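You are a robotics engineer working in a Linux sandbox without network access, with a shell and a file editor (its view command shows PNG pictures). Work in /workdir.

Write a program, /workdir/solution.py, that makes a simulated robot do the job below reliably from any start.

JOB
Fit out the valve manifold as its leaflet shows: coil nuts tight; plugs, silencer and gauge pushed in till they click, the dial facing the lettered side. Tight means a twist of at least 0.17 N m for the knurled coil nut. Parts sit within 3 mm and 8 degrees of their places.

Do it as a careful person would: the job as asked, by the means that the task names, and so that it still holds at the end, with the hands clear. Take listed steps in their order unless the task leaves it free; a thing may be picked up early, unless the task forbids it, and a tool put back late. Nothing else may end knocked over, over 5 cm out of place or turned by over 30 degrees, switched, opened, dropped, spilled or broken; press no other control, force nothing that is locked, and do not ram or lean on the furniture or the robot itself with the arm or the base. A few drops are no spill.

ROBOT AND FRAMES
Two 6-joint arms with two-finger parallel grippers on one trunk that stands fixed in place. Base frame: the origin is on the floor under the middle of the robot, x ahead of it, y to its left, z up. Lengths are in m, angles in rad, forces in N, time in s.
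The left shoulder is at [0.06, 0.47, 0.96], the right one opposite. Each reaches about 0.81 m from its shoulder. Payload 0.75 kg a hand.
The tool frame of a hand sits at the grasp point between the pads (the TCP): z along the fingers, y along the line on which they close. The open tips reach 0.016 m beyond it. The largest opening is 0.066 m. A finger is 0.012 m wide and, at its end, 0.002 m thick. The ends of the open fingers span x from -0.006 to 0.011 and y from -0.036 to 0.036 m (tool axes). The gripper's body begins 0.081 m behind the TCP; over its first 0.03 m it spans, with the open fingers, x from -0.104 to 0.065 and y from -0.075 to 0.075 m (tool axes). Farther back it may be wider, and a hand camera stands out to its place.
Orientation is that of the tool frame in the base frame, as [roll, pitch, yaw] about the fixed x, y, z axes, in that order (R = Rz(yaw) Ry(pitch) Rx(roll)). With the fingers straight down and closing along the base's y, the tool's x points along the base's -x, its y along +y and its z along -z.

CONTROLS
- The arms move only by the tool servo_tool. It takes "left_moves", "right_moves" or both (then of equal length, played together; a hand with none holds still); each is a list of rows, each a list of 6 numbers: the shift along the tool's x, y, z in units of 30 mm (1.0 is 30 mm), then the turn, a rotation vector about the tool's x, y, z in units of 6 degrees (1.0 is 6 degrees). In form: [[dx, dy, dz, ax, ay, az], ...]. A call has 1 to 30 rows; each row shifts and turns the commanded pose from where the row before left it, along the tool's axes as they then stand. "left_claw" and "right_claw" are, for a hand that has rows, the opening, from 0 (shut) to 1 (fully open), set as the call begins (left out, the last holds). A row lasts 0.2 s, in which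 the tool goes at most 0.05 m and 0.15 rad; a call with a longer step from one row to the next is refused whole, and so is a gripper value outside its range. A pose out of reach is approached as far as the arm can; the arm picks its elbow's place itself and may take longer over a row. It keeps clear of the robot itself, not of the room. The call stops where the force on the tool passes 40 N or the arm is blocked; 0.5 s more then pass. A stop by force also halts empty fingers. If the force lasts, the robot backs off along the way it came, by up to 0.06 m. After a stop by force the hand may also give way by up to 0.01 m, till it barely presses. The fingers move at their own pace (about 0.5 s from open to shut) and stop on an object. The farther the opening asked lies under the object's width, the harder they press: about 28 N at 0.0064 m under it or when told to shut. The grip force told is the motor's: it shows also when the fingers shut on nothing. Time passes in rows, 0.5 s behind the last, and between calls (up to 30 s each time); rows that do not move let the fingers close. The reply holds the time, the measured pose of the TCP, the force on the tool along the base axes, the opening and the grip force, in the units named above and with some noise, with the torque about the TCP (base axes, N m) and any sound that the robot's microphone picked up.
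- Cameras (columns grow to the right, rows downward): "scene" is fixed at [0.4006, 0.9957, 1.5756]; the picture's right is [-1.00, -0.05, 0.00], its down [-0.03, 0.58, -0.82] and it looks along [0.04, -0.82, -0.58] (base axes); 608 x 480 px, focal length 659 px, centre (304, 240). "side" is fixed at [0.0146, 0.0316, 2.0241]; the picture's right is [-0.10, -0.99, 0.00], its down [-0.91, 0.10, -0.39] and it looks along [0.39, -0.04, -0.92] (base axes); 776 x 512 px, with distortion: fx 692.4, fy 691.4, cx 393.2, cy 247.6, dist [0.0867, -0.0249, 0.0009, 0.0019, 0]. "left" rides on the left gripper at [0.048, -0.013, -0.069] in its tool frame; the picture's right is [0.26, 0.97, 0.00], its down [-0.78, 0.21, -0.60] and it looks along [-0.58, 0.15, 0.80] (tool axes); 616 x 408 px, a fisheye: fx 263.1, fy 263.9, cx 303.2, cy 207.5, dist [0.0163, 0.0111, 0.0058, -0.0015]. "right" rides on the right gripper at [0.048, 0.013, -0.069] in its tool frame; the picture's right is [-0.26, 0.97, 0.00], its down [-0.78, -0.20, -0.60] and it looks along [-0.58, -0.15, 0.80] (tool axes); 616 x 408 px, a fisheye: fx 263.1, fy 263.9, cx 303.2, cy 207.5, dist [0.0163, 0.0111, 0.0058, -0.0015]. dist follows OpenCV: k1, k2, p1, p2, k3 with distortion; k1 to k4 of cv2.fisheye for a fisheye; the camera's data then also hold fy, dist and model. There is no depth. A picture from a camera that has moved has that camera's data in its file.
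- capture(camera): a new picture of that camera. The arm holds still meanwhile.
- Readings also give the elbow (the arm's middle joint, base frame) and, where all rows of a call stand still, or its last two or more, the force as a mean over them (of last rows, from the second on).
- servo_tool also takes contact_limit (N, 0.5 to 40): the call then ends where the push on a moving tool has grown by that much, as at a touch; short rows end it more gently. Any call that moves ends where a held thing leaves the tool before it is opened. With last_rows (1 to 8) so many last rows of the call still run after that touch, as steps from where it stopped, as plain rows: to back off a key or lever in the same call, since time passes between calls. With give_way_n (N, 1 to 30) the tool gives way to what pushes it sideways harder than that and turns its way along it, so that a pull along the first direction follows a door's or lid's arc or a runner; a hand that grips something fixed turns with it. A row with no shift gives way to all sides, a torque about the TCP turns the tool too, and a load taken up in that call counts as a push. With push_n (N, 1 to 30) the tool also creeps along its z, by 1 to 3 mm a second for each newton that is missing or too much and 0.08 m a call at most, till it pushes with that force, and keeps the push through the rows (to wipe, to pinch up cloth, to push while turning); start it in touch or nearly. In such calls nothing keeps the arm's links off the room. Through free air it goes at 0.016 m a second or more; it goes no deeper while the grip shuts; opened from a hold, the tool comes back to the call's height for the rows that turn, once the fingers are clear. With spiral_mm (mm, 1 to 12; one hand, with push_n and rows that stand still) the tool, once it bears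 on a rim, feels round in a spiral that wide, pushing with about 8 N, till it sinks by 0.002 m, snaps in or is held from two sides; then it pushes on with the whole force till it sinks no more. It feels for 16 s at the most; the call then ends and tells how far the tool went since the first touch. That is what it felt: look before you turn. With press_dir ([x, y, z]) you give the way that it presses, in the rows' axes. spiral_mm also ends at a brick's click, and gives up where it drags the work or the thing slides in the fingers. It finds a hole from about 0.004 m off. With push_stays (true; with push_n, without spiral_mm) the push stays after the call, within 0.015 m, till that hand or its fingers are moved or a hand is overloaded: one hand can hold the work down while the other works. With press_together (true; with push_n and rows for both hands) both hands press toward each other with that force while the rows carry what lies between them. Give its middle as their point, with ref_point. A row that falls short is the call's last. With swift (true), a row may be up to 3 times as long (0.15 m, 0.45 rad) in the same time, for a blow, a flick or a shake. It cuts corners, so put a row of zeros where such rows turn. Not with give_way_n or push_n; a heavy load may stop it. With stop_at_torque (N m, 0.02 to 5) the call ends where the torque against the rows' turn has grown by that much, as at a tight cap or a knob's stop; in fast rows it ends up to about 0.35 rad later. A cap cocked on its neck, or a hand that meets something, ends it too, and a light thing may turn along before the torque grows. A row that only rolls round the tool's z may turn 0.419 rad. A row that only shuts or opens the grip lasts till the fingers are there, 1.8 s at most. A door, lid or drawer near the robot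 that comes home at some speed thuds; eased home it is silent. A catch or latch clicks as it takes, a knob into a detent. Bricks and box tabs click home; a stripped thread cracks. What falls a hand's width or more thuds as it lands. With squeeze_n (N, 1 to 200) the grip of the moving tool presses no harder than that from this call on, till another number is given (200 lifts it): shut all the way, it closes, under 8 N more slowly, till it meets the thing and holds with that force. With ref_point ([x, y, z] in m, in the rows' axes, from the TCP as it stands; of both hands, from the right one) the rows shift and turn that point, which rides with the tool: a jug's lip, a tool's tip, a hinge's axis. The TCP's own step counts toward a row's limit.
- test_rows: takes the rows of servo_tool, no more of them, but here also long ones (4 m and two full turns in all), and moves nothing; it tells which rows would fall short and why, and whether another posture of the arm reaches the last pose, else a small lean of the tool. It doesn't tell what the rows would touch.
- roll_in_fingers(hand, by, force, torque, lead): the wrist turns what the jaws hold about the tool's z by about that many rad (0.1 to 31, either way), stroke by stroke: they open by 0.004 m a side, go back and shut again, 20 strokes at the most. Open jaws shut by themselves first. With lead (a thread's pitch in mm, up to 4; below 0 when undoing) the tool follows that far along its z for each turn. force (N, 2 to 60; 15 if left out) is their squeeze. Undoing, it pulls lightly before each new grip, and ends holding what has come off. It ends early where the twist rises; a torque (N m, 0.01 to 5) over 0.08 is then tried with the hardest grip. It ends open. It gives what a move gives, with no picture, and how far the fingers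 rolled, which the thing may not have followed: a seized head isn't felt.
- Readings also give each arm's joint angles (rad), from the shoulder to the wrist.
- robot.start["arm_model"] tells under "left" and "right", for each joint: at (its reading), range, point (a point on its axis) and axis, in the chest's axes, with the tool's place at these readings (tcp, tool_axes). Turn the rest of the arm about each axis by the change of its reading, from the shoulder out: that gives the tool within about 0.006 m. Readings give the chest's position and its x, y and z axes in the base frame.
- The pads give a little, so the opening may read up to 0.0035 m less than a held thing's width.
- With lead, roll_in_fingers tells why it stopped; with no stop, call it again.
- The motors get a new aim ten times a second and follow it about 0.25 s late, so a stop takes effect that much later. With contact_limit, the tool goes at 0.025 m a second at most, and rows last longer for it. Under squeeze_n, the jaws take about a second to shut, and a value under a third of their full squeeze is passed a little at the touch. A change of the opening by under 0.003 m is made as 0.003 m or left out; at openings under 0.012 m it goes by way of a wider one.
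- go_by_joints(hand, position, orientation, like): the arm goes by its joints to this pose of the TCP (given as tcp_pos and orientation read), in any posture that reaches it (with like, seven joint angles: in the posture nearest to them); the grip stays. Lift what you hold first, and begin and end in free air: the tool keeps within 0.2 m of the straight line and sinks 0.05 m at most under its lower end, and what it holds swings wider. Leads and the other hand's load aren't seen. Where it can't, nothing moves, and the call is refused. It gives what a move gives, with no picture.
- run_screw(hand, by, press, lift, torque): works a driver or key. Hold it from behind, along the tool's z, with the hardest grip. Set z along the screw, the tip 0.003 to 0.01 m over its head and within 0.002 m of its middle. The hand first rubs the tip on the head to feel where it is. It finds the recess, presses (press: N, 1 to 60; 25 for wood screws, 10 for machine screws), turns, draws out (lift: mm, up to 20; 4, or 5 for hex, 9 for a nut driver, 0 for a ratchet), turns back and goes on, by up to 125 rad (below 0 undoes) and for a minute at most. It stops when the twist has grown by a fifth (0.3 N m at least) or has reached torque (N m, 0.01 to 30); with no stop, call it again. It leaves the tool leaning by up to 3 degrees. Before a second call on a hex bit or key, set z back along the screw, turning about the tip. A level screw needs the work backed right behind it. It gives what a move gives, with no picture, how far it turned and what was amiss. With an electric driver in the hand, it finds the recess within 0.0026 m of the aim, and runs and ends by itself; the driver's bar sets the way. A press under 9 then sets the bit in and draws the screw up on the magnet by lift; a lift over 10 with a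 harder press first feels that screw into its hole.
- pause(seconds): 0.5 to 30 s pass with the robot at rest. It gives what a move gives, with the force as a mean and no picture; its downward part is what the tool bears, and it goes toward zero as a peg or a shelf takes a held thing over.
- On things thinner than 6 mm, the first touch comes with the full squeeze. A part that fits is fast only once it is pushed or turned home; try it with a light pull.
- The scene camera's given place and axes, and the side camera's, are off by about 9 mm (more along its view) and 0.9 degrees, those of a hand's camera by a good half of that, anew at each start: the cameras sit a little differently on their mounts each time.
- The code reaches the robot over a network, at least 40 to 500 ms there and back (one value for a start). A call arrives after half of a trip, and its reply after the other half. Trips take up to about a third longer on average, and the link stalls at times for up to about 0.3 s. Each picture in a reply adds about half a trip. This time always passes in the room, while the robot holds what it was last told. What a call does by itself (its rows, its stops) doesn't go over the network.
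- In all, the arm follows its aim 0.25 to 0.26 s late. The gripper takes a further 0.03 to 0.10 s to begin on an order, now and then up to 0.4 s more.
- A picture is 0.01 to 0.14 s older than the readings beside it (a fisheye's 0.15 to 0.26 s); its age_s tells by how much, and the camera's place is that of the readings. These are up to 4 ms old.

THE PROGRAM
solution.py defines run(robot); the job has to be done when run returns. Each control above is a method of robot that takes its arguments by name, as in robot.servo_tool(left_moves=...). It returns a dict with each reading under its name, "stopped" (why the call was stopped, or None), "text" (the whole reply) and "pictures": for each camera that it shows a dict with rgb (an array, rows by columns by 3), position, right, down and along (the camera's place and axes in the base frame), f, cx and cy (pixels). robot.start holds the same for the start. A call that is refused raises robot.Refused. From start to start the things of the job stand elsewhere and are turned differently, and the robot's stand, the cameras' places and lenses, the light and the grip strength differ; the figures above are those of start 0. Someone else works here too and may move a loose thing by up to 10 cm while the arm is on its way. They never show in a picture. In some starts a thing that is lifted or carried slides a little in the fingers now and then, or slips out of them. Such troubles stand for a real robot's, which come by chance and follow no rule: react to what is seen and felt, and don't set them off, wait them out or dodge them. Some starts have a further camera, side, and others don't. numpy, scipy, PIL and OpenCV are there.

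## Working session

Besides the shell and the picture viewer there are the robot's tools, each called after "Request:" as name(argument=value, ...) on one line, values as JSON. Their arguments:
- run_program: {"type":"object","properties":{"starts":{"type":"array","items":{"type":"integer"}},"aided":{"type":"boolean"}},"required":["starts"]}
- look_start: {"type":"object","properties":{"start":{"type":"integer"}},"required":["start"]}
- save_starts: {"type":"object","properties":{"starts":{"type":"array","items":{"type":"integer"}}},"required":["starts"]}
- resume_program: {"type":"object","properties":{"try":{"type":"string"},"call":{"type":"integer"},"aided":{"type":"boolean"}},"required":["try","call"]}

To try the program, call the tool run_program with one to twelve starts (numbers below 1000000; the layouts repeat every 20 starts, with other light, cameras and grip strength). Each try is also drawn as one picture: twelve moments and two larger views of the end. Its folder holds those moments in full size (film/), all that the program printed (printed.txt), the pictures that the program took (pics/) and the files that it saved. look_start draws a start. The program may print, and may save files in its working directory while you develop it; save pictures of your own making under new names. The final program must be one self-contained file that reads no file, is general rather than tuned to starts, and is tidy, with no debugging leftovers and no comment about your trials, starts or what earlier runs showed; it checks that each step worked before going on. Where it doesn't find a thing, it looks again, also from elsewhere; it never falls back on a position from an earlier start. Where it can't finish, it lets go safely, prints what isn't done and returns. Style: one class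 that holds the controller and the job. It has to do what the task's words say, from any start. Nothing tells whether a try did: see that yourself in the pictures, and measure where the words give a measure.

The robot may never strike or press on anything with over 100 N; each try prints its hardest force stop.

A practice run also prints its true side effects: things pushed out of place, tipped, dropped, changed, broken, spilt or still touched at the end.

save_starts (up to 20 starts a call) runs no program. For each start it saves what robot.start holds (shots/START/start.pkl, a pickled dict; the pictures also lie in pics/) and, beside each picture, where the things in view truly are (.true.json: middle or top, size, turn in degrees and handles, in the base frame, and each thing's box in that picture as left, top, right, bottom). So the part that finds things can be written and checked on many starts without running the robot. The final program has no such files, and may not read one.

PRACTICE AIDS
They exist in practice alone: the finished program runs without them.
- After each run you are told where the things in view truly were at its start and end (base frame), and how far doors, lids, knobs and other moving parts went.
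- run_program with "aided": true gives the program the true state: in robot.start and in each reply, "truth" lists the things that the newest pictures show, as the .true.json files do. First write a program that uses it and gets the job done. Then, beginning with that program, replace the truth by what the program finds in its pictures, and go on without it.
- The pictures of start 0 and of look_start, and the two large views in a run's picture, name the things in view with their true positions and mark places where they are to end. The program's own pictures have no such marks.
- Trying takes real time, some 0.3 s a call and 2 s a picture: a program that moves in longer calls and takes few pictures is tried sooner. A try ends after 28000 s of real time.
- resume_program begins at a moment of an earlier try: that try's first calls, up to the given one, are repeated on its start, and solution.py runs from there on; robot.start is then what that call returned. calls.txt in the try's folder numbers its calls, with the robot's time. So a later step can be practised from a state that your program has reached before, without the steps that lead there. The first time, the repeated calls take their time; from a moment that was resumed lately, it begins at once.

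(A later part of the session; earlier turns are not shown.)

```bash
cd /workdir/dev; cat vis.py
```

```text
# ---------------------------------------------------------------- fitting shapes to pictures

def pixel_rates(view, seen, pose):
    """How far each edge point moves along its normal for each small move of the shape."""
    points = apply(pose, seen.points)
    rates = np.stack([np.sum((project(view, points + 1e-5 * axis) - seen.pixels) * seen.normals, 1)
                      for axis in pose[:3, :3].T], 1) / 1e-5
    return np.c_[rates, np.cross(seen.points, rates)]


def refine(view, shape, pose, guess, covariance, covers=(), reaches=(4, 3, 2, 1.5)):
    """Pull a shape's pose onto the picture's edges; the guess holds it by its covariance."""
    prior = np.linalg.inv(covariance)
    evidence, support, count = np.zeros((6, 6)), 0.0, 0
    for reach in reaches:
        seen = outline(view, shape, pose, covers)
        count = len(seen.points)
        if count < 12:
            return Record(pose=guess, covariance=covariance, evidence=0 * evidence, support=0.0, count=count)
        offsets, clarity = match_edges(view, seen, reach)
        rates = pixel_rates(view, seen, pose)
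        drift, step = step_of(inverse(guess) @ pose), np.zeros(6)
        for width in (reach, reach / 2, max(reach / 4, 0.5)):
            weights = clarity / (1 + ((offsets - rates @ step) / width) ** 2) ** 2
            evidence = rates.T @ (rates * weights[:, None])
            step = np.linalg.solve(evidence + prior, rates.T @ (weights * offsets) - prior @ drift)
        support = float(np.mean(np.minimum(2 * clarity, 1) * (np.abs(offsets - rates @ step) < 0.9)))
        pose = pose @ nudge(step)
    return Record(pose=pose, covariance=np.linalg.inv(evidence + prior), evidence=evidence,
                  support=support, count=count)


def slopes(view):
    if not hasattr(view, "slopes"):
        smooth = [cv2.GaussianBlur(channel, (0, 0), 1.2) for channel in view.channels]
        view.slopes = np.stack([np.stack(np.gradient(s)[::-1], -1) / view.contrast[..., None] for s in smooth])
    return view.slopes


def slide(view, shape, pose, radius, covers=(), keep=1):
    """The best few poses that a shift across the picture, by up to radius pixels, gives."""
    seen = outline(view, shape, pose, covers)
    if len(seen.points) < 12:
        return []
    some = slice(None, None, len(seen.points) // 300 + 1)
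    steps = np.arange(-(radius // 2), radius // 2 + 1) * 2
    shifts = np.stack(np.meshgrid(steps, steps), -1)
    spots = np.clip(np.rint(seen.pixels[some] + shifts[:, :, None]).astype(int), 0, view.size - 1)
    drop = -np.sum(slopes(view)[seen.tints[some], spots[..., 1], spots[..., 0]] * seen.normals[some], -1)
    scores = np.clip(np.where(seen.tints[some] == ANY, 0.5 * np.abs(drop), drop), -0.3, 1).mean(-1).astype(np.float32)
    peaks = np.argwhere(scores >= cv2.dilate(scores, np.ones((5, 5), np.uint8)))
    peaks = sorted(peaks, key=lambda peak: -scores[tuple(peak)])[:keep]
    middle = apply(pose, seen.points.mean(0))
    aim = project(view, middle)
    return [(scores[tuple(peak)],
             frame(rays(view, aim + shifts[tuple(peak)]) * np.linalg.norm(middle) - middle) @ pose) for peak in peaks]


def locate(view, shape, guess, covariance, covers=(), radius=12, variants=None, tries=2):
    """Search round a guess (or variants of it) and refine the likeliest matches."""
    found = [match for pose in variants or [guess] for match in slide(view, shape, pose, radius, covers, tries)]
    found = [pose for _, pose in sorted(found, key=lambda match: -match[0])[:tries]] or [guess]
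    fits = [refine(view, shape, pose, guess, covariance, covers) for pose in found]
    return max(fits, key=lambda fit: fit.support)


def spread(shift, angle):
    return np.diag(np.r_[np.broadcast_to(shift, 3) * MM, np.broadcast_to(angle, 3) * DEG] ** 2)


# ---------------------------------------------------------------- the kit, in mm

PORTS = {"P": (-30, 66, 3), "A": (-30, 18, 4), "B": (-30, -24, 4), "R": (-30, -66, 5)}
STEMS = [(22, 56), (22, 0), (22, -56)]
BLOCK_TOP, PORT_TOP, STEM_TOP = 40, 51.3, 85
HOLDER_RIM = np.array([25, 29, 0]) * MM  # how far the holder of the push-in parts reaches beyond them


def manifold_shape():
    shape = [box((-54, 54), (-108, 108), (0, 7.8), DARK, creases=UNSEEN, spacing=3),
             box((-47.7, 47.5), (-87.8, 87.8), (7.8, BLOCK_TOP), ANY, spacing=3),
             box((-9, 9), (87.8, 100), (15, 32), UNSEEN, creases=UNSEEN)]
    for x, y, bore in PORTS.values():
        shape += [drum(x, y, (BLOCK_TOP, 49.5), bore + 4.3, ANY, sides=20, creases=UNSEEN),
                  drum(x, y, (49.5, PORT_TOP), bore + 5.2, BLUE, creases=UNSEEN),
                  disc(x, y, PORT_TOP, bore + 0.2, ANY, sides=16)]
    for x, y in STEMS:
        shape += [drum(x, y, (BLOCK_TOP, 73.8), 6.4, ANY, creases=UNSEEN),
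                  drum(x, y, (73.8, 76), (6.4, 3), UNSEEN, sides=12, creases=UNSEEN),
                  drum(x, y, (76, STEM_TOP), 3, ANY, sides=12, creases=UNSEEN)]
        shape += [box((x - 13.7, x + 13.7), (y + side * 16, y + side * 20), (BLOCK_TOP, 44), DARK, creases=UNSEEN)
                  for side in (-1, 1)]
    return shape


def finger_shape(opening):
    """Both fingers in the tool's frame: the wedges that show sharp edges, and the bulk behind."""
    shape = []
    for side in (1, -1):
        def section(x, y, z):
            return [(a, side * (opening / MM / 2 + b), z)
                    for a, b in ((x[0], y[0]), (x[1], y[0]), (x[1], y[1]), (x[0], y[1]))]
        root = section((-22.6, 19), (5.75, 26.7), -40)
        wedge = solid(section((-2.1, 7.8), (0.05, 1.7), 16.6), root, DARK, creases=UNSEEN)
        wedge.edges[wedge.edges[:, 2] < -34 * MM, 12] = UNSEEN
        shape += [wedge, solid(section((-22.6, 23), (5.75, 30), -40), section((-30, 32), (7, 40), -90),
                               UNSEEN, creases=UNSEEN)]
    return shape


def hand_shape(opening):
    """The fingers, the camera and the gripper's body, in the tool's frame."""
    return finger_shape(opening) + [box((28, 78), (-34, 34), (-100, -60), UNSEEN, spacing=5),
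                                    box((-104, 65), (-75, 75), (-111, -81), UNSEEN, spacing=10)]


def coil_shape():
    return [box((-15.75, 15.75), (-14.75, 14.75), (0, 36.05), DARK, creases=UNSEEN),
            box((15.75, 29.3), (-11.45, 11.45), (6.2, 30.1), BRASS, creases=UNSEEN),
            box((-15.8, -15.75), (-10.2, 10.2), (12.5, 25), LIGHT, creases=UNSEEN),
            disc(0, 0, -0.02, 6.83, DARK, sides=20), disc(0, 0, 36.05, 6.83, DARK, sides=20)]


def turned_shape(tint, *tiers):
    """A round part, from tiers of (heights, radii)."""
    return [drum(0, 0, heights, radii, tint, sides=56, creases=UNSEEN, spacing=1) for heights, radii in tiers]


def nut_shape():
    return (turned_shape(BRASS, ((0, 2.9), 8), ((2.9, 12.3), 12), ((12.3, 13.3), (12, 11.3)))
            + [disc(0, 0, -0.02, 7.9, ANY, sides=48), disc(0, 0, -0.04, 4.3, DARK, sides=20),
               disc(0, 0, 13.3, 4.3, DARK, sides=20)])


def plug_shape():
    return turned_shape(RED, ((0.15, 3.15), 7.8), ((3.15, 17.6), 6.4), ((17.6, 19.9), 7.86))


def silencer_shape():
    return turned_shape(BRASS, ((0, 5.8), 9.28), ((5.8, 28.65), 8.37), ((28.65, 35.6), (8.37, 5.97)))


def gauge_shape():
    return [box((-5.7, 5.7), (-5.7, 5.7), (0.1, 11), BRASS, creases=UNSEEN),
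            drum(29.5, 0, (-11.1, 10.4), 19.87, DARK, sides=48, lying=True, creases=UNSEEN),
            drum(29.5, 0, (-11.15, -11.1), 18.2, LIGHT, sides=48, lying=True, creases=UNSEEN)]


def part_kind(name, count, shape, tint, grips, rests, tube=0, pushes=(), **sizes):
    """Grips: (turn, offset along x, width) for each way to take it; a round part has just one.
    Rests: the turns about x and y with which it can lie. Tube: the radius of its push-in end.
    Pushes: the forces (N) with which to push that home, one after the other.
    Sizes: its height and half width, how high its foot waits above the mat, how far above its
    seat it first meets the manifold, and how high over its foot the fingers take it."""
    whole = shape + (turned_shape(RED if tint == RED else BRASS, ((-11, 0), tube)) if tube else [])
    return Record(name=name, count=count, shape=shape, whole=whole, tint=tint, tube=tube, pushes=pushes,
                  round=len(grips) == 1,
                  grips=[(yaw * DEG, offset * MM, width * MM) for yaw, offset, width in grips],
                  rests=[frame(axes=turn([x * DEG, y * DEG, 0])) for x, y in rests],
                  **{key: value * MM for key, value in sizes.items()})


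COIL = part_kind("coil", 3, coil_shape(), DARK, [(0, 0, 29.5), (180, 0, 29.5), (90, 6.8, 45), (-90, 6.8, 45)],
                 [(0, 0), (90, 0), (-90, 0), (0, -90), (0, 90), (180, 0)],
                 height=36, radius=16, waits=0, meets=45, waist=21)
NUT = part_kind("coil nut", 3, nut_shape(), BRASS, [(0, 0, 24)], [(0, 0), (0, 90), (0, 180)],
                height=13.3, radius=12, waits=0, meets=9, waist=8)
PLUG = part_kind("plug", 2, plug_shape(), RED, [(0, 0, 14)], [(0, 90)], tube=3.9, pushes=(24, 30),
                 height=20, radius=7, waits=19.7, meets=11, waist=10.5)
SILENCER = part_kind("silencer", 1, silencer_shape(), BRASS, [(0, 0, 16.7)], [(0, 92)], tube=4.9, pushes=(18, 26),
                     height=35.6, radius=8.5, waits=19.7, meets=11, waist=15)
GAUGE = part_kind("gauge", 1, gauge_shape(), DARK, [(0, 0, 39.7), (180, 0, 39.7), (90, 0, 21.5), (-90, 0, 21.5)],
                  [(0, 90), (0, -90), (65, 0), (-65, 0)], tube=2.9, pushes=(17, 23),
                  height=49.4, radius=17, waits=19.7, meets=11, waist=28)


def seat_for(kind, name, x, y, z):
    return Record(kind=kind, name=name, pose=frame(np.array([x, y, z]) * MM), approached=False)


def leaflet():
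    """The seats on the manifold, in the order in which the leaflet fills them."""
    seats = [seat_for(kind, "%s %d" % (kind.name, 3 - i), *STEMS[i], z)
             for kind, z in ((COIL, BLOCK_TOP + 0.5), (NUT, 77.3)) for i in (2, 1, 0)]
    return seats + [seat_for(kind, "%s in port %s" % (kind.name, port), *PORTS[port][:2], PORT_TOP + 1)
                    for kind, port in ((PLUG, "A"), (PLUG, "B"), (SILENCER, "R"), (GAUGE, "P"))]


def lowest(shape, pose):
    return min(apply(pose, part.edges[:, :3])[:, 2].min() for part in shape)


def tilt(pose):
    """How far a pose's z axis is from straight up."""
    return np.arccos(np.clip(pose[2, 2], -1, 1))


def resting(kind, rest, spot, yaw):
    """The pose of a part that lies that way with its middle over a spot on a surface."""
    pose = upright(spot, yaw) @ rest @ frame(-kind.height / 2 * UP)
    return raised(pose, spot[2] - lowest(kind.whole, pose))
```

```bash
cd /workdir/dev; cat det.py
```

```text
# ---------------------------------------------------------------- finding things in a whole picture

def blue_spots(view):
    """The middles of the blue patches in a picture, largest first."""
    red, green, blue = cv2.split(cv2.GaussianBlur(view.rgb, (0, 0), 1.0))
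    mask = (blue - red > 0.33 * blue + 6) & (blue > 1.05 * green)
    _, _, stats, _ = cv2.connectedComponentsWithStats(mask.astype(np.uint8))
    stats = sorted((s for s in stats[1:] if s[4] >= 8), key=lambda s: -s[4])[:14]
    return np.array([s[:2] + (s[2:4] - 1) / 2 for s in stats]).reshape(-1, 2)


def find_manifold(view, camera, shape, covers=()):
    """The manifold's pose in the camera's frame, from its row of blue rings; None if it isn't there."""
    spots = blue_spots(view)
    if len(spots) < 3:
        return None
    rings = np.array([(x, y, PORT_TOP) for x, y, _ in PORTS.values()]) * MM
    sights = rays(view, spots) @ camera[:3, :3].T
    below = np.flatnonzero(sights[:, 2] < -0.15)
    guesses = []
    for i, j in permutations(below, 2):
        first, last = sights[i] / -sights[i, 2], sights[j] / -sights[j, 2]
        for a, b in ((0, 3), (0, 2), (1, 3)):
            height = (rings[a, 1] - rings[b, 1]) / np.linalg.norm(first - last)
            pose = upright((0, 0, 0), np.arctan2(*(first - last)[1::-1]) - np.pi / 2)
            pose[:3, 3] = camera[:3, 3] + height * first - apply(pose, rings[a])
            pose = inverse(camera) @ pose
            expected = project(view, apply(pose, rings))
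            misses = np.linalg.norm(expected[:, None] - spots, axis=2).min(1) / np.linalg.norm(spots[i] - spots[j])
            if np.sum(misses < 0.06) >= 3 and 0.04 < height < 1.6:
                guesses.append((np.minimum(misses, 0.06).sum(), pose))
    best = None
    for _, pose in sorted(guesses, key=lambda guess: guess[0])[:4]:
        pivot = frame(rings.mean(0))
        leans = [pose @ pivot @ frame(axes=turn([0, a * DEG, 0])) @ inverse(pivot) for a in (-6, -3, 0, 3, 6)]
        fit = locate(view, shape, pose, spread(15, 5), covers, radius=6, variants=leans)
        fit = refine(view, shape, fit.pose, pose, spread(15, 5), covers)
        if best is None or fit.support > best.support:
            best = fit
        if best.support > 0.75:
            break
    return best if best is not None and best.support > 0.55 else None


def tint_mask(view, tint):
    """How much each pixel looks like the tint, from 0 to 1."""
    if tint not in view.masks:
        red, green, blue = cv2.split(cv2.GaussianBlur(view.rgb, (0, 0), 1.0) + 4)
        if tint == RED:
            share = (1 - np.maximum(green, blue) / red - 0.25) / 0.2
        elif tint == BRASS:
            share = np.minimum((1 - blue / green - 0.1) / 0.15, (red / green - 0.88) / 0.1)
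            share = np.minimum(share, (green / red - 0.5) / 0.1)
        else:
            share = (0.7 - (view.grey + 4) / np.percentile(view.grey + 4, 65)) / 0.2
            share = 1 - share if tint == LIGHT else share
        view.masks[tint] = np.clip(share, 0, 1).astype(np.float32)
    return view.masks[tint]


def likely_sights(view, kind, level):
    """The directions, likeliest first, of patches with the part's colour and the size it has at that level."""
    pixels = np.stack(np.meshgrid(np.arange(0, view.size[0], 2), np.arange(0, view.size[1], 2)), -1)
    sights = rays(view, pixels) @ view.pose[:3, :3].T
    reach = (view.pose[2, 3] - level) / np.maximum(-sights[..., 2], 1e-3)
    radius = view.focal[0] * kind.radius / np.maximum(reach, 0.03)
    mask = tint_mask(view, kind.tint)
    if kind.tint == DARK:  # a dial or a label counts with what surrounds it
        _, labels, stats, _ = cv2.connectedComponentsWithStats((mask == 0).astype(np.uint8), connectivity=4)
        mask = np.maximum(mask, (labels > 0) & (stats[labels, 4] < 5 * radius.max() ** 2))

    def ring(share):
        spots = [(pixels + share * radius[..., None] * [np.cos(a), np.sin(a)]).astype(np.float32)
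                 for a in np.arange(12) * np.pi / 6]
        return np.mean([cv2.remap(mask, spot, None, cv2.INTER_LINEAR) for spot in spots], 0)

    scores = cv2.GaussianBlur((ring(0.5) + 2 * ring(0.85)) / 3 - 0.7 * ring(1.7), (0, 0), 1.5)
    scores[(reach > 0.5) | ~in_picture(view, pixels, 12)] = 0
    rows, columns = np.nonzero((scores >= cv2.dilate(scores, np.ones((9, 9), np.uint8))) & (scores > 0.15))
    return sights[rows, columns][np.argsort(-scores[rows, columns])]


def likeness(view, shape, pose, covers):
    """How much of a shape (pose in the camera's frame) has its own colours in the picture."""
    solids, eye = moved([part for part in shape if part.tint < ANY], pose), np.zeros(3)
    corners = project(view, np.vstack([part.edges[:, :3] for part in solids]))
    pixels = np.stack(np.meshgrid(*np.linspace(corners.min(0), corners.max(0), 18).T), -1).reshape(-1, 2)
    sights = rays(view, pixels)
    depths = np.array([entry(part, eye, sights) for part in solids])
    own = np.flatnonzero(np.isfinite(depths.min(0)) & in_picture(view, pixels))
    own = own[~hidden(covers, eye, sights[own] * depths.min(0)[own, None], 1.0 * MM)]
    shares = [tint_mask(view, solids[nearest].tint)[row, column]
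              for nearest, (column, row) in zip(depths.argmin(0)[own], np.rint(pixels[own]).astype(int))]
    return float(np.mean(shares)) if shares else 0.0


def fit_part(view, shape, guesses, shift, angle, covers, radius=12):
    """Fit a part near the best of some guesses. These, and the doubts (mm, degrees), are in the room's axes."""
    variants = [inverse(view.pose) @ guess for guess in guesses]
    found = [match + (pose,) for pose in variants for match in slide(view, shape, pose, radius, covers, 2)]
    fits = []
    for _, pose, variant in sorted(found, key=lambda match: -match[0])[:3 + len(guesses) // 8]:
        axes = np.kron(np.eye(2), (view.pose @ variant)[:3, :3])
        fit = refine(view, shape, pose, variant, axes.T @ spread(shift, angle) @ axes, covers)
        fit.like = likeness(view, shape, fit.pose, covers)
        fit.merit = fit.support * fit.like * fit.count ** 0.25
        fit.support *= min(fit.like / 0.6, 1)
        fits.append(fit)
    best = max(fits, key=lambda fit: fit.merit, default=None)
    if best is None or best.count < 20:
        return Record(pose=guesses[0], support=0.0, count=0)
    best.pose = view.pose @ best.pose
    return best
```

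```bash
cd /workdir/dev; cat kin.py ctl.py
```

```text
# ---------------------------------------------------------------- the arms

JOINTS = [0, 1, 3, 4, 5, 6]  # the third listed joint never turns
DOWN = np.diag([-1.0, 1.0, -1.0])
TIP = 16.6 * MM  # from the TCP to the fingertips
STRAIGHT_ELBOW = 0.21
SOFTNESS = np.array([6.4, 3, 2.4, 13, 13, 60]) / 1000  # of each joint, in rad per N m
OPEN = 66 * MM
CLEAR = 0.14  # a height over the mat at which the TCP passes over everything
SLIDING_FORCE = 19.0
STROKE = 2.9  # how far the last joint turns to either side
TIGHT = 0.21  # N m: the twist asked for, and what the joint's friction may add to its reading
WORK_AREA = (0.2, 0.42)  # how far from the manifold, in x and y, its parts are looked for


def forward(arm, joints):
    """The tool's pose at these joint angles, and its motion for each joint."""
    pose, points, axes = np.eye(4), [], []
    for point, axis, angle in zip(arm.points, arm.axes, joints - arm.zero):
        points.append(apply(pose, point))
        axes.append(pose[:3, :3] @ axis)
        rotation = turn(axis * angle)
        pose = pose @ frame(point - rotation @ point, rotation)
    pose = pose @ arm.tool
    return pose, np.hstack([np.cross(axes, pose[:3, 3] - points), axes]).T


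def solve(arm, goal, joints):
    """Joint angles near the given ones that reach the goal; None if there are none."""
    joints = np.array(joints, float)
    for _ in range(40):
        pose, rates = forward(arm, joints)
        miss = np.r_[goal[:3, 3] - pose[:3, 3], turn_of(goal[:3, :3] @ pose[:3, :3].T)]
        if np.abs(miss).max() < 1e-6:
            return joints
        step = np.linalg.solve(rates.T @ rates + 1e-6 * np.eye(6), rates.T @ miss)
        joints += step / max(1, np.abs(step[:5]).max() / 0.4)
        joints[2] = max(joints[2], STRAIGHT_ELBOW)
    return None


def bearing(arm, point):
    """The direction from the shoulder to a point, seen from above."""
    return np.arctan2(point[1] - arm.points[0, 1], point[0] - arm.points[0, 0])


def play(arm, joints):
    """How far the command runs ahead of each joint when that turns backward and forward."""
    reach = np.linalg.norm((forward(arm, joints)[0][:3, 3] - arm.points[0])[:2])
    return MM * np.array([[-2.5, -63 * reach, -6, -4.5, -6, -4.5], [2.5, 15 * reach, 9, 2.5, 1, 4.5]])


def rows_for(arm, aims):
    """The rows that take the arm's command through these joint angles, each with the angles it leads to."""
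    commanded, rows = forward(arm, arm.aim)[0], []
    for aim in aims:
        aim = np.r_[aim[:2], max(aim[2], STRAIGHT_ELBOW), aim[3:]]
        step = step_of(inverse(commanded) @ forward(arm, aim)[0])
        count = int(max(np.linalg.norm(step[:3]) / 0.045, np.linalg.norm(step[3:]) / 0.14)) + 1
        for share in np.arange(1, count + 1) / count:
            part = inverse(nudge(step * (share - 1 / count))) @ nudge(step * share)
            rows.append(((step_of(part) / np.repeat([30 * MM, 6 * DEG], 3)).tolist(), aim))
        commanded = commanded @ nudge(step)
    return rows


def hand_axes(yaw, lean=0.0):
    """Fingers down with the camera looking along yaw, then leant so that they point that way."""
    return turn([0, 0, yaw]) @ turn([0, -lean, 0]) @ DOWN


class Trouble(Exception):
    """A step did not go as it should."""


class ManifoldFitter:
    """Drives the two arms by what their cameras see, and fits out the manifold."""

    def __init__(self, robot):
        self.robot = robot
        self.arms = [self.make_arm(name, index) for index, name in enumerate(("left", "right"))]
        self.body = manifold_shape()
        self.seats, self.fitted = leaflet(), []
        self.loose, self.holder_spots, self.taken = [], [], Counter()
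        self.shaken = False
        self.home = self.lost_at = None
        # What is estimated: six joint offsets for each arm, then the manifold's x, y, z and yaw.
        self.state = np.zeros(16)
        self.doubt = np.diag(np.r_[np.tile([0.015, 0.015, 0.02, 0.05, 0.05, 0.07], 2), 0.1, 0.1, 0.1, 0.5] ** 2)

    # ------------------------------------------------------------ readings

    def make_arm(self, name, index):
        start = self.robot.start
        model, chest = start["arm_model"][name], frame(start["chest position"], np.array(start["chest axes"]).T)
        arm = Record(
            name=name, offsets=slice(6 * index, 6 * index + 6), zero=np.array(model["at"])[JOINTS],
            limits=np.array(model["range"])[JOINTS].T, points=apply(chest, model["point"])[JOINTS],
            axes=unit(np.array(model["axis"])[JOINTS] @ chest[:3, :3].T),
            tool=chest @ frame(model["tcp"], Rotation.from_matrix(np.array(model["tool_axes"]).T).as_matrix()),
            straining=False, held=None)
        self.read(arm, start)
        arm.aim = arm.joints
        arm.parked = forward(arm, arm.joints)[0]
        # The tool's pose in the frame of its camera.
        arm.mount = inverse(make_view(start["pictures"][name]).pose) @ arm.parked
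        arm.mount_doubt = spread((4, 4, 6), 0.4)
        return arm

    def read(self, arm, reply):
        axes = Rotation.from_euler("xyz", reply[arm.name + "_orientation"]).as_matrix()
        joints = np.array(reply[arm.name + "_joint angles"])[JOINTS]
        exact = solve(arm, frame(reply[arm.name + "_tcp_pos"], axes), joints)
        arm.joints = joints if exact is None else exact
        arm.opening = reply[arm.name + "_gripper_width"]
        arm.force = np.array(reply[arm.name + "_wrist_force"])
        arm.torque = np.array(reply[arm.name + "_wrist_torque"])

    def pose(self, arm):
        """Where the tool truly is, as far as the joint offsets are known."""
        return forward(arm, arm.joints + self.state[arm.offsets])[0]

    def manifold(self):
        return upright(self.state[12:15], self.state[15])

    # ------------------------------------------------------------ motion

    def order(self, control, **arguments):
        """Make one call, and keep track of where each arm's command now lies."""
        reply = getattr(self.robot, control)(**arguments)
        for arm in self.arms:
            self.read(arm, reply)
            if reply["stopped"] and arm.name + "_moves" in arguments:
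                arm.aim = arm.joints
            elif not arm.straining:
                arm.aim = arm.joints + np.clip(arm.aim - arm.joints, *play(arm, arm.joints))
        self.note_call(control, arguments, reply)
        for arm in self.arms:
            if arm.held is not None and "snap" in str(reply.get("heard")):
                arm.held.clicked = True
            if arm.held is not None and arm.opening < 6 * MM:
                name, self.lost_at, arm.held = arm.held.kind.name, self.pose(arm)[:3, 3], None
                raise Trouble("the %s slipped out of the fingers" % name)
        return reply

    def joints_for(self, arm, goal, margin=0.06):
        """The joint readings that put the tool at the goal; None if it is out of easy reach."""
        swing = bearing(arm, goal[:3, 3]) - bearing(arm, arm.tool[:3, 3])
        seed = np.array([arm.zero[0] + arm.axes[0, 2] * swing, 0.6, 1.1, 0, 1.3, 0])
        seed[5] = turn_of(forward(arm, seed)[0][:3, :3].T @ goal[:3, :3])[2]
        joints = solve(arm, goal, seed)
        if joints is None:
            return None
        joints -= self.state[arm.offsets]
        joints[5] = wrap(joints[5])
        inside = np.all((joints > arm.limits[0] + margin) & (joints < arm.limits[1] - margin))
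        return joints if inside and joints[2] > STRAIGHT_ELBOW + margin else None

    def reach(self, arm, goal):
        joints = self.joints_for(arm, goal, margin=0.02)
        if joints is None:
            raise Trouble("a place is out of the %s arm's reach" % arm.name)
        return joints

    def path(self, arm, goals, stride):
        """Joint readings along straight lines through the goals."""
        offsets, path = self.state[arm.offsets], [arm.joints]
        for goal in goals:
            first, last = path[-1], self.reach(arm, goal)
            origin = forward(arm, first + offsets)[0][:3, 3]
            count = int(max(np.linalg.norm(goal[:3, 3] - origin) / stride, np.abs(last - first).max() / 0.12)) + 1
            for share in np.arange(1, count + 1) / count:
                seed = first + share * (last - first) + offsets
                between = frame(origin + share * (goal[:3, 3] - origin), forward(arm, seed)[0][:3, :3])
                joints = solve(arm, between, seed)
                path.append((seed if joints is None else joints) - offsets)
        return path[1:]

    def drive(self, *plans, rest=0, **options):
        """Lead the commands of one or both arms through lists of joint angles. Returns the last reply."""
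        tracks = [(arm, rows_for(arm, aims)) for arm, aims in plans]
        length = max(len(rows) for _, rows in tracks) + rest
        for first in range(0, length, 30):
            for arm, rows in tracks:
                some = (rows + [([0.0] * 6, rows[-1][1])] * length)[first:min(first + 30, length)]
                options[arm.name + "_moves"], arm.aim = [row for row, _ in some], some[-1][1]
            reply = self.order("servo_tool", **options)
            if reply["stopped"]:
                break
        return reply

    def move(self, arm, *goals, stride=0.025, **options):
        """Go through the goals, with each joint's command led by its play. Returns the last reply."""
        joints, slack, aims = arm.joints, arm.aim - arm.joints, []
        for following in self.path(arm, goals, stride):
            low, high = play(arm, following)
            change = following - joints
            slack = np.where(change > 1e-3, high, np.where(change < -1e-3, low, np.clip(slack, low, high)))
            joints = np.where(np.abs(change) > 1e-3, following, joints)
            aims.append(following + slack)
        return self.drive((arm, aims), **options)

    def go(self, arm, *goals, **options):
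        """A move through free air."""
        reply = self.move(arm, *goals, **options)
        if reply["stopped"]:
            raise Trouble("the %s arm was stopped: %s" % (arm.name, reply["stopped"]))

    def grip(self, arm, opening, rows=2, **options):
        claw = float(np.clip(opening / OPEN, 0, 1))
        options.update({arm.name + "_moves": [[0.0] * 6] * rows, arm.name + "_claw": claw})
        return self.order("servo_tool", **options)

    def travel(self, arm, goal, opening=None):
        """Rise above everything on the mat, cross over and come down to the goal."""
        level, here = self.state[14] + CLEAR, self.pose(arm)
        corners = [raised(pose, level - pose[2, 3]) for pose in (here, goal) if pose[2, 3] < level]
        claw = {} if opening is None else {arm.name + "_claw": float(min(opening / OPEN, 1))}
        self.go(arm, *corners, goal, rest=1, **claw)

    # ------------------------------------------------------------ seeing

    def look(self, arm):
        """A picture from the hand, with the camera's true pose and what the hand hides."""
        view = make_view(self.robot.capture(camera=arm.name)["pictures"][arm.name])
        self.place_view(arm, view)
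        self.note_view(arm, view)
        return view

    def place_view(self, arm, view):
        view.pose = self.pose(arm) @ inverse(arm.mount)
        view.covers = moved(finger_shape(arm.opening), arm.mount)

    def learn_mount(self, arm, view):
        """Find where the camera sits on the hand, from the outline of the fingers."""
        variants = [frame((0, 0, depth * MM)) @ arm.mount for depth in range(-16, 17, 4)]
        fit = locate(view, finger_shape(arm.opening), arm.mount, arm.mount_doubt, radius=30, variants=variants, tries=3)
        self.note("mount", fit.support, step_of(inverse(arm.mount) @ fit.pose) * 1000)
        if fit.support > 0.6:
            arm.mount, arm.mount_doubt = fit.pose, fit.covariance + spread(0.3, 0.02)
            self.place_view(arm, view)
        return fit.support > 0.6

    def solids(self, without=None):
        """The parts on the mat and on the manifold, and their holder, in the room's frame."""
        placed = [(part.kind, part.pose) for part in self.loose if part is not without]
        placed += [(seat.kind, self.manifold() @ seat.pose) for seat in self.fitted]
        solids = [solid for kind, pose in placed for solid in moved(kind.shape, pose)]
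        if self.holder_spots:
            low, high = np.min(self.holder_spots, 0) - HOLDER_RIM, np.max(self.holder_spots, 0) + HOLDER_RIM
            low[2], high[2] = low[2] - PLUG.waits, low[2] - 3 * MM
            solids.append(box(*np.c_[low, high] / MM, UNSEEN, spacing=10))
        return solids

    def covers(self, arm, view, without=None):
        """Everything that may hide a part from the camera, in the camera's frame."""
        return view.covers + moved(self.solids(without) + moved(self.body, self.manifold()), inverse(view.pose))

    def see_manifold(self, arm, view):
        """The manifold's pose as this picture shows it, or None. It also improves the estimates."""
        covers = view.covers + moved(self.solids(), inverse(view.pose))
        if arm.held is not None:
            covers += moved(arm.held.kind.shape, arm.mount @ arm.held.pose)
        guess = inverse(view.pose) @ self.manifold()
        fit = locate(view, self.body, guess, spread(8, 2), covers, radius=16)
        fit = refine(view, self.body, fit.pose, guess, spread(8, 2), covers, reaches=(3, 2))
        if fit.support < 0.65:
            found = find_manifold(view, view.pose, self.body, view.covers)
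            if found is not None:
                found = refine(view, self.body, found.pose, found.pose, spread(8, 2), covers)
                fit = max(fit, found, key=lambda f: f.support)
        self.note_fit("manifold", view, self.body, fit.pose, covers, fit)
        if fit.support < 0.55 or fit.count < 100:
            return None
        self.absorb(arm, arm.mount, fit)
        self.place_view(arm, view)
        return view.pose @ fit.pose

    def absorb(self, arm, mount, fit):
        """A Kalman step on the joint offsets and the manifold's place, from one sight of it."""
        sight, prior = inverse(mount) @ fit.pose, self.state.copy()

        def miss(state):
            tool = forward(arm, arm.joints + state[arm.offsets])[0]
            return step_of(inverse(upright(state[12:15], state[15])) @ tool @ sight)

        lever = np.stack([step_of(inverse(sight) @ nudge(1e-6 * e) @ sight) for e in np.eye(6)], 1) / 1e-6
        noise = 4 * fit.covariance + lever @ spread(1.0, 0.25) @ lever.T
        loose = np.diag(np.r_[np.zeros(12), 0.05, 0.05, 0, 0.3] ** 2)
        for doubt in (self.doubt, self.doubt + loose):
            state = prior
            for _ in range(3):
                rates = np.stack([miss(state + 1e-6 * e) - miss(state) for e in np.eye(16)], 1) / 1e-6
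                surprise = rates @ (state - prior) - miss(state)
                weight = np.linalg.inv(rates @ doubt @ rates.T + noise)
                gain = doubt @ rates.T @ weight
                state = prior + gain @ surprise
            self.note("absorb", surprise @ weight @ surprise, state[arm.offsets] * 1000, state[12:] * 1000)
            if surprise @ weight @ surprise < 25:
                self.state, self.doubt = state, doubt - gain @ rates @ doubt
                return
```

```bash
cd /workdir/dev; cat job1.py dbg.py rec.py xt.py devtools.py t4.py
```

```text
    # ------------------------------------------------------------ finding the manifold

    def viewpoints(self, arm, centre):
        """Tool poses from which the hand's camera has a place on the mat in view."""
        toward, side = bearing(arm, centre), np.sign(arm.points[0, 1])
        for back, across, height, yaw, lean in ((0.09, 0, 0.19, 0, 18), (0.15, 0.06, 0.15, -35, 5),
                                                (0.06, -0.05, 0.17, 30, 25), (0.07, 0, 0.15, 0, 25)):
            for more in np.arange(0, 0.3, 0.02):
                pose = frame(centre + turn([0, 0, toward]) @ [-back - more, across * side, height],
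                             hand_axes(toward + side * yaw * DEG, lean * DEG + more))
                if self.joints_for(arm, pose, margin=0.2) is not None:
                    yield pose
                    break

    def survey(self, arm):
        """Look at the manifold from several sides, to learn the errors of the arm and its camera."""
        sights = 0
        for pose in self.viewpoints(arm, self.state[12:15].copy()):
            self.travel(arm, pose)
            view = self.look(arm)
            self.learn_mount(arm, view)
            sights += self.see_manifold(arm, view) is not None
        if sights < 2:
            raise Trouble("the %s hand's camera doesn't find the manifold" % arm.name)

    def sight_manifold(self, arm):
        """The manifold as the hand sees it from here, or else from higher up."""
        seen = self.see_manifold(arm, self.look(arm))
        for pose in self.viewpoints(arm, self.state[12:15].copy()) if seen is None else ():
            self.travel(arm, pose)
            if self.see_manifold(arm, self.look(arm)) is not None:
                return None
        if seen is None:
            raise Trouble("the manifold is not to be seen")
        return seen

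    def park(self, arm):
        side = np.sign(arm.points[0, 1])
        self.travel(arm, frame([0.36, side * 0.42, self.state[14] + 0.25], DOWN))

    # ------------------------------------------------------------ sliding the manifold

    def expect_manifold(self, pose):
        """The manifold has been moved, to about this pose."""
        self.state[[12, 13, 15]] = pose[0, 3], pose[1, 3], heading(pose)
        self.doubt += np.diag(np.r_[np.zeros(12), 0.02, 0.02, 0.0005, 0.1] ** 2)

    def haul(self, arms, start, end):
        """Take the manifold from one pose to another, leading the soft joints by the pull that it takes."""
        holds = [inverse(start) @ self.pose(arm) for arm in arms]
        way, swing = (end - start)[:2, 3], wrap(heading(end) - heading(start))
        pulls = [SLIDING_FORCE / len(arms) * np.r_[unit(way), 0] for _ in arms]
        count = int(np.linalg.norm(way) / 0.025) + 1
        for share in np.r_[0, 1:count + 1, count] / count:
            place = upright(start[:3, 3] + np.r_[share * way, 0], heading(start) + share * swing)
            plans, rates = [], []
            for arm, hold, pull in zip(arms, holds, pulls):
                joints = self.reach(arm, place @ hold)
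                motion, (low, high) = forward(arm, joints)[1], play(arm, joints)
                lead = np.where(np.linalg.solve(motion, np.r_[way, 0, 0, 0, 0]) > 0, high, low)
                aim = joints + lead + SOFTNESS * (pull @ motion[:3])
                plans.append((arm, np.linspace(arm.aim, aim, 7)[1:]))
                rates.append(motion[:3])
                arm.straining = True
            if self.drive(*plans)["stopped"]:
                break
            for arm, hold, pull, rate in zip(arms, holds, pulls, rates):
                if share == 0:
                    hold[:2, 3] = (inverse(start) @ self.pose(arm))[:2, 3]
                miss = (place @ hold - self.pose(arm))[:3, 3]
                miss[2] -= np.clip(miss[2], -2.5 * MM, 2.5 * MM)
                pull += 0.6 * np.linalg.solve(rate * SOFTNESS @ rate.T + 0.5 * MM * np.eye(3), miss)
                pull /= max(1, np.linalg.norm(pull) / (1.5 * SLIDING_FORCE))
                self.note('   miss', miss * 1000, 'pull', pull, 'dz', (place @ hold - self.pose(arm))[2, 3] * 1000)
        for arm in arms:
            arm.straining = False
        self.drive(*[(arm, np.linspace(arm.aim, arm.joints + play(arm, arm.joints).mean(0), 4)[1:]) for arm in arms])
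        shift = np.mean([self.pose(arm) - start @ hold for arm, hold in zip(arms, holds)], 0)[:3, 3]
        self.expect_manifold(frame(shift) @ start)

    def hover(self, arm, hold):
        """Bring the hand before a place on the manifold. Returns the manifold as the hand sees it."""
        for _ in range(4):
            goal = self.manifold() @ hold @ frame((0, 0, -40 * MM))
            if np.linalg.norm((goal - self.pose(arm))[:3, 3]) > 15 * MM:
                self.travel(arm, goal)
            seen = self.sight_manifold(arm)
            if seen is not None and np.linalg.norm((seen @ hold - self.pose(arm))[:3, 3]) < 60 * MM:
                return seen
        raise Trouble("the %s hand can't get to the manifold" % arm.name)

    def lies_at(self, goal):
        miss = step_of(inverse(goal) @ self.manifold())
        self.note('slide miss', miss * 1000)
        return np.abs(miss[:2]).max() < 8 * MM and abs(miss[5]) < 5 * DEG

    def slide_manifold(self, *goals, pushing=False):
        """Slide the manifold through these poses with both hands: by the fitting at either end,
        or pushing with the fingers astride its two near corners."""
        if pushing:
            opening, holds = 24 * MM, [frame(np.array([-55, side * 93, 37]) * MM,
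                                             hand_axes(-side * np.pi / 4, 35 * DEG)) for side in (1, -1)]
        else:
            opening, holds = 34 * MM, [frame(np.array([x, y + side * 3, 60]) * MM, hand_axes(-side * np.pi / 2, 35 * DEG))
                                       for (x, y, _), side in ((PORTS["P"], 1), (PORTS["R"], -1))]
        goals = list(goals)
        for _ in range(4):
            sights = []
            for arm, hold in zip(self.arms, holds):
                self.grip(arm, opening)
                sights.append(self.hover(arm, hold))
                if self.lies_at(goals[-1]) and len(sights) == 1:
                    return
            for arm, hold, seen in zip(self.arms, holds, sights):
                self.go(arm, seen @ hold @ frame((0, 0, -15 * MM)), seen @ hold, stride=0.008)
                if not pushing:
                    self.grip(arm, 0)
            while pushing or all(12 * MM < arm.opening < 23 * MM for arm in self.arms):
                self.haul(self.arms, self.manifold(), goals[0])
                if len(goals) == 1 or np.linalg.norm((goals[0] - self.manifold())[:2, 3]) > 15 * MM:
                    break
                goals.pop(0)
            for arm in self.arms:
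                self.grip(arm, opening)
                self.go(arm, self.pose(arm) @ frame((0, 0, -40 * MM)))
        raise Trouble("the manifold doesn't slide to its place")

    # DEBUG
    def note(self, *a):
        print(*[np.round(x, 2) if isinstance(x, (np.ndarray, float)) else x for x in a])

    def note_call(self, control, arguments, reply):
        extra = {k: v for k, v in arguments.items() if not k.endswith('_moves') and k not in ('hand', 'press_dir')}
        extra = ' '.join('%s=%.2f' % (k.split('_')[-1] if 'claw' in k else k, v) for k, v in extra.items())
        for arm in self.arms:
            if arm.name + '_moves' in arguments or arguments.get('hand') == arm.name:
                self.note(' #%d[%.0f]' % (len(self.robot.log) - 1, reply['time']), arm.name[0], control[:5], len(arguments.get(arm.name + '_moves', [])), extra or '', 'p', np.round(self.pose(arm)[:3, 3] * 1000, 1),
                      'F', np.round(arm.force).astype(int), 'w %.1f' % (arm.opening * 1000), 'g %.0f' % reply[arm.name + '_gripper_force'], 'Tz %.2f' % reply[arm.name + '_wrist_torque'][2], (reply['stopped'] or '')[:90],
                      *['%s: %s' % (k, reply[k]) for k in reply if not k.startswith(('left', 'right', 'chest', 'stopped', 'text', 'time', 'pictures'))])

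    def note_fit(self, name, view, shape, pose, covers, fit):
        self.nfit = getattr(self, 'nfit', 0) + 1
        W = view.pose @ pose
        self.note('fit%03d' % self.nfit, name, 'sup', fit.support, getattr(fit, 'like', ''), fit.count, W[:3, 3] * 1000, turn_of(W[:3, :3]) / DEG)
        s = outline(view, shape, pose, covers)
        im = cv2.resize(np.clip(view.rgb[..., ::-1] * 1.3, 0, 255).astype(np.uint8), None, fx=2, fy=2, interpolation=cv2.INTER_CUBIC)
        for p in s.pixels:
            cv2.circle(im, (int((2 * p[0] + .5) * 16), int((2 * p[1] + .5) * 16)), 14, (0, 255, 0), -1, cv2.LINE_AA, 4)
        cv2.imwrite('fit%03d.jpg' % self.nfit, cv2.rotate(im, cv2.ROTATE_180) if view.model == 'fisheye' else im)

    def checkpoint(self, name):
        import pickle
        d = {k: v for k, v in self.__dict__.items() if k not in ('robot', 'body')}
        class P(pickle.Pickler):
            def persistent_id(s, o):
                return o.name if isinstance(o, Record) and hasattr(o, 'shape') and hasattr(o, 'name') else None
        P(open('ck_%s.pkl' % name, 'wb')).dump(d)
        print('CHECKPOINT', name, 'call', len(self.robot.log) - 1, 'clock', round(time.time() % 10000))

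    @classmethod
    def restore(cls, robot, blob):
        import pickle, base64, io
        class U(pickle.Unpickler):
            def persistent_load(s, n):
                return {k.name: k for k in (COIL, NUT, PLUG, SILENCER, GAUGE)}[n]
        self = cls.__new__(cls)
        self.__dict__.update(U(io.BytesIO(base64.b64decode(blob))).load())
        self.robot, self.body = robot, manifold_shape()
        return self

    def note_view(self, arm, view):
        import pickle
        pickle.dump(dict(i=len(self.robot.log) - 1, arm=arm.name, pose=view.pose, mount=arm.mount, opening=arm.opening, state=self.state.copy(),
                         held=arm.held and (arm.held.kind.name, arm.held.pose)), open('views.pkl', 'ab'))


import pickle, traceback, time
np.set_printoptions(suppress=True, linewidth=200)
class Rec:
    def __init__(s, r):
        s.r = r; s.start = r.start; s.Refused = r.Refused; s.log = [('start', {}, r.start)]
    def __getattr__(s, n):
        def f(**kw):
            o = getattr(s.r, n)(**kw); s.log.append((n, kw, o)); return o
        return f
_run = run
def run(robot):
    r = Rec(robot)
    try: _run(r)
    except Exception: print(traceback.format_exc()[-600:])
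    pickle.dump(r.log, open('log.pkl', 'wb'))
    print('-' * 2100)


def run(robot):
    ManifoldFitter(robot).work()
from core import *
import json, pickle
np.set_printoptions(precision=2,suppress=True,linewidth=170)
def load(path):
    p=json.load(open(path[:-4]+'.json')); p['rgb']=cv2.imread(path)[...,::-1]
    return make_view(p)
COL=[(255,255,0),(0,255,0),(0,255,255),(255,255,255),(255,0,255),(0,128,255)]
def draw(view,seens,sc=3,gain=1.0,rot=True,crop=None):
    im=cv2.resize(np.clip(view.rgb[...,::-1]*gain,0,255).astype(np.uint8),None,fx=sc,fy=sc,interpolation=cv2.INTER_CUBIC)
    for s in seens:
        for p,t in zip(s.pixels,s.tints):
            q=(p+0.5)*sc-0.5
            cv2.circle(im,(int(round(q[0]*16)),int(round(q[1]*16))),14,COL[t],-1,cv2.LINE_AA,4)
    if crop is not None:
        P=np.vstack([s.pixels for s in seens]); a=np.maximum(P.min(0)-crop,0); b=np.minimum(P.max(0)+crop,view.size)
        im=im[int(a[1]*sc):int(b[1]*sc),int(a[0]*sc):int(b[0]*sc)]
    return cv2.rotate(im,cv2.ROTATE_180) if rot and view.model=='fisheye' else im
def tile(ims,out,cols=2):
    H=max(i.shape[0] for i in ims);W=max(i.shape[1] for i in ims)
    ims=[cv2.copyMakeBorder(i,0,H-i.shape[0],0,W-i.shape[1],0) for i in ims]
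    while len(ims)%cols: ims.append(ims[0]*0)
    cv2.imwrite(out,np.vstack([np.hstack(ims[i:i+cols]) for i in range(0,len(ims),cols)]))
def bundle(make,par,views,poses,free,reaches=(6,4,3,2,2),covers=None,verbose=True,posesig=None,extra=None):
    """joint fit of shape parameters and poses (object in camera frame)"""
    par=dict(par); poses=list(poses); p0=list(poses)
    for reach in reaches:
        sh=make(par); n=len(free); N=n+6*len(views); H=np.zeros((N,N)); g=np.zeros(N); rs=[]
        E0=np.vstack([s.edges for s in sh]); dE=[]
        for k in free:
            for eps in (1e-3,-1e-3):
                E=np.vstack([s.edges for s in make({**par,k:par[k]+eps})])
                if len(E)==len(E0): break
            dE.append((E[:,:3]-E0[:,:3])/eps)
        from scipy.spatial import cKDTree
        tr=cKDTree(E0[:,:3])
        for i,(v,T) in enumerate(zip(views,poses)):
            s=outline(v,sh,T,covers[i] if covers else ()); off,w=match_edges(v,s,reach); idx=tr.query(s.points)[1]
            w=w*np.clip(1-(off/(reach+0.5))**2,0,1)**2/(1+(off/1.0)**2)
            J=np.zeros((len(off),N))
            for j in range(n): J[:,j]=np.sum((project(v,apply(T,s.points+dE[j][idx]*0.01))-s.pixels)*s.normals,1)/0.01
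            for j in range(6):
                d=np.zeros(6);d[j]=1e-5
                J[:,n+6*i+j]=np.sum((project(v,apply(T@nudge(d),s.points))-s.pixels)*s.normals,1)/1e-5
            H+=J.T@(J*w[:,None]); g+=J.T@(w*off); rs.append((np.sqrt((w*off**2).sum()/w.sum()),np.mean((w>0.1)&(abs(off)<1))))
            if posesig is not None:
                sl=slice(n+6*i,n+6*i+6); W=np.diag(1/np.array(posesig)**2); H[sl,sl]+=W; g[sl]-=W@step_of(inverse(p0[i])@T)
        H[np.arange(n),np.arange(n)]+=0.5
        d=np.linalg.solve(H+1e-3*np.eye(N),g)
        for j,k in enumerate(free): par[k]+=d[j]
        poses=[T@nudge(d[n+6*i:n+6*i+6]) for i,T in enumerate(poses)]
    if verbose: print(np.array(rs).T); print({k:round(float(par[k]),2) for k in free})
    return par,poses
def run_views(run):
    import glob
    d=glob.glob('/workdir/runs/%s*'%run)[0]
    log=pickle.load(open(d+'/log.pkl','rb')); f=open(d+'/views.pkl','rb'); out=[]
    while True:
        try: m=pickle.load(f)
        except EOFError: return out
        v=make_view(log[m['i']][2]['pictures'][m['arm']]); v.pose=m['pose']; v.meta=m
        v.covers=moved(finger_shape(m['opening']),m['mount']); out.append(v)
# offline: standing detection + likeness on recorded views
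import sys,time,glob
from devtools import *
exec(open('../solution.py').read().split('import pickle, traceback')[0])
np.set_printoptions(precision=2,suppress=True,linewidth=170)
def fitter(run):
    d=glob.glob('/workdir/runs/%s*'%run)[0]
    class R: pass
    r=R(); r.start=pickle.load(open(d+'/log.pkl','rb'))[0][2]; r.log=[]
    F=ManifoldFitter(r); F.home=upright((.55,-.03,.745),0); return F
if __name__=='__main__':
  for run,ks in (('026',(0,1,2,3,4,5,6,7,11)),('012',range(0,12))):
    V=run_views(run); F=fitter(run)
    for k in ks:
        v=V[k]; F.state=V[k+1].meta['state'] if k<8 else v.meta['state']; arm=F.arms[v.meta['arm']=='right']
        F.loose=[];F.holder_spots=[]; out=[]
        F.note=lambda *a: out.append('%s %d,%d %.2f/%.2f'%(a[1][-4:],*a[2][:2],a[4],a[5]))
        t=time.time()
        for kind in (PLUG,SILENCER,GAUGE) if arm.name=='right' else (COIL,NUT): F.spot_standing(arm,v,kind)
        print(run,k,'%.0fs'%(time.time()-t),' | '.join(out))
```

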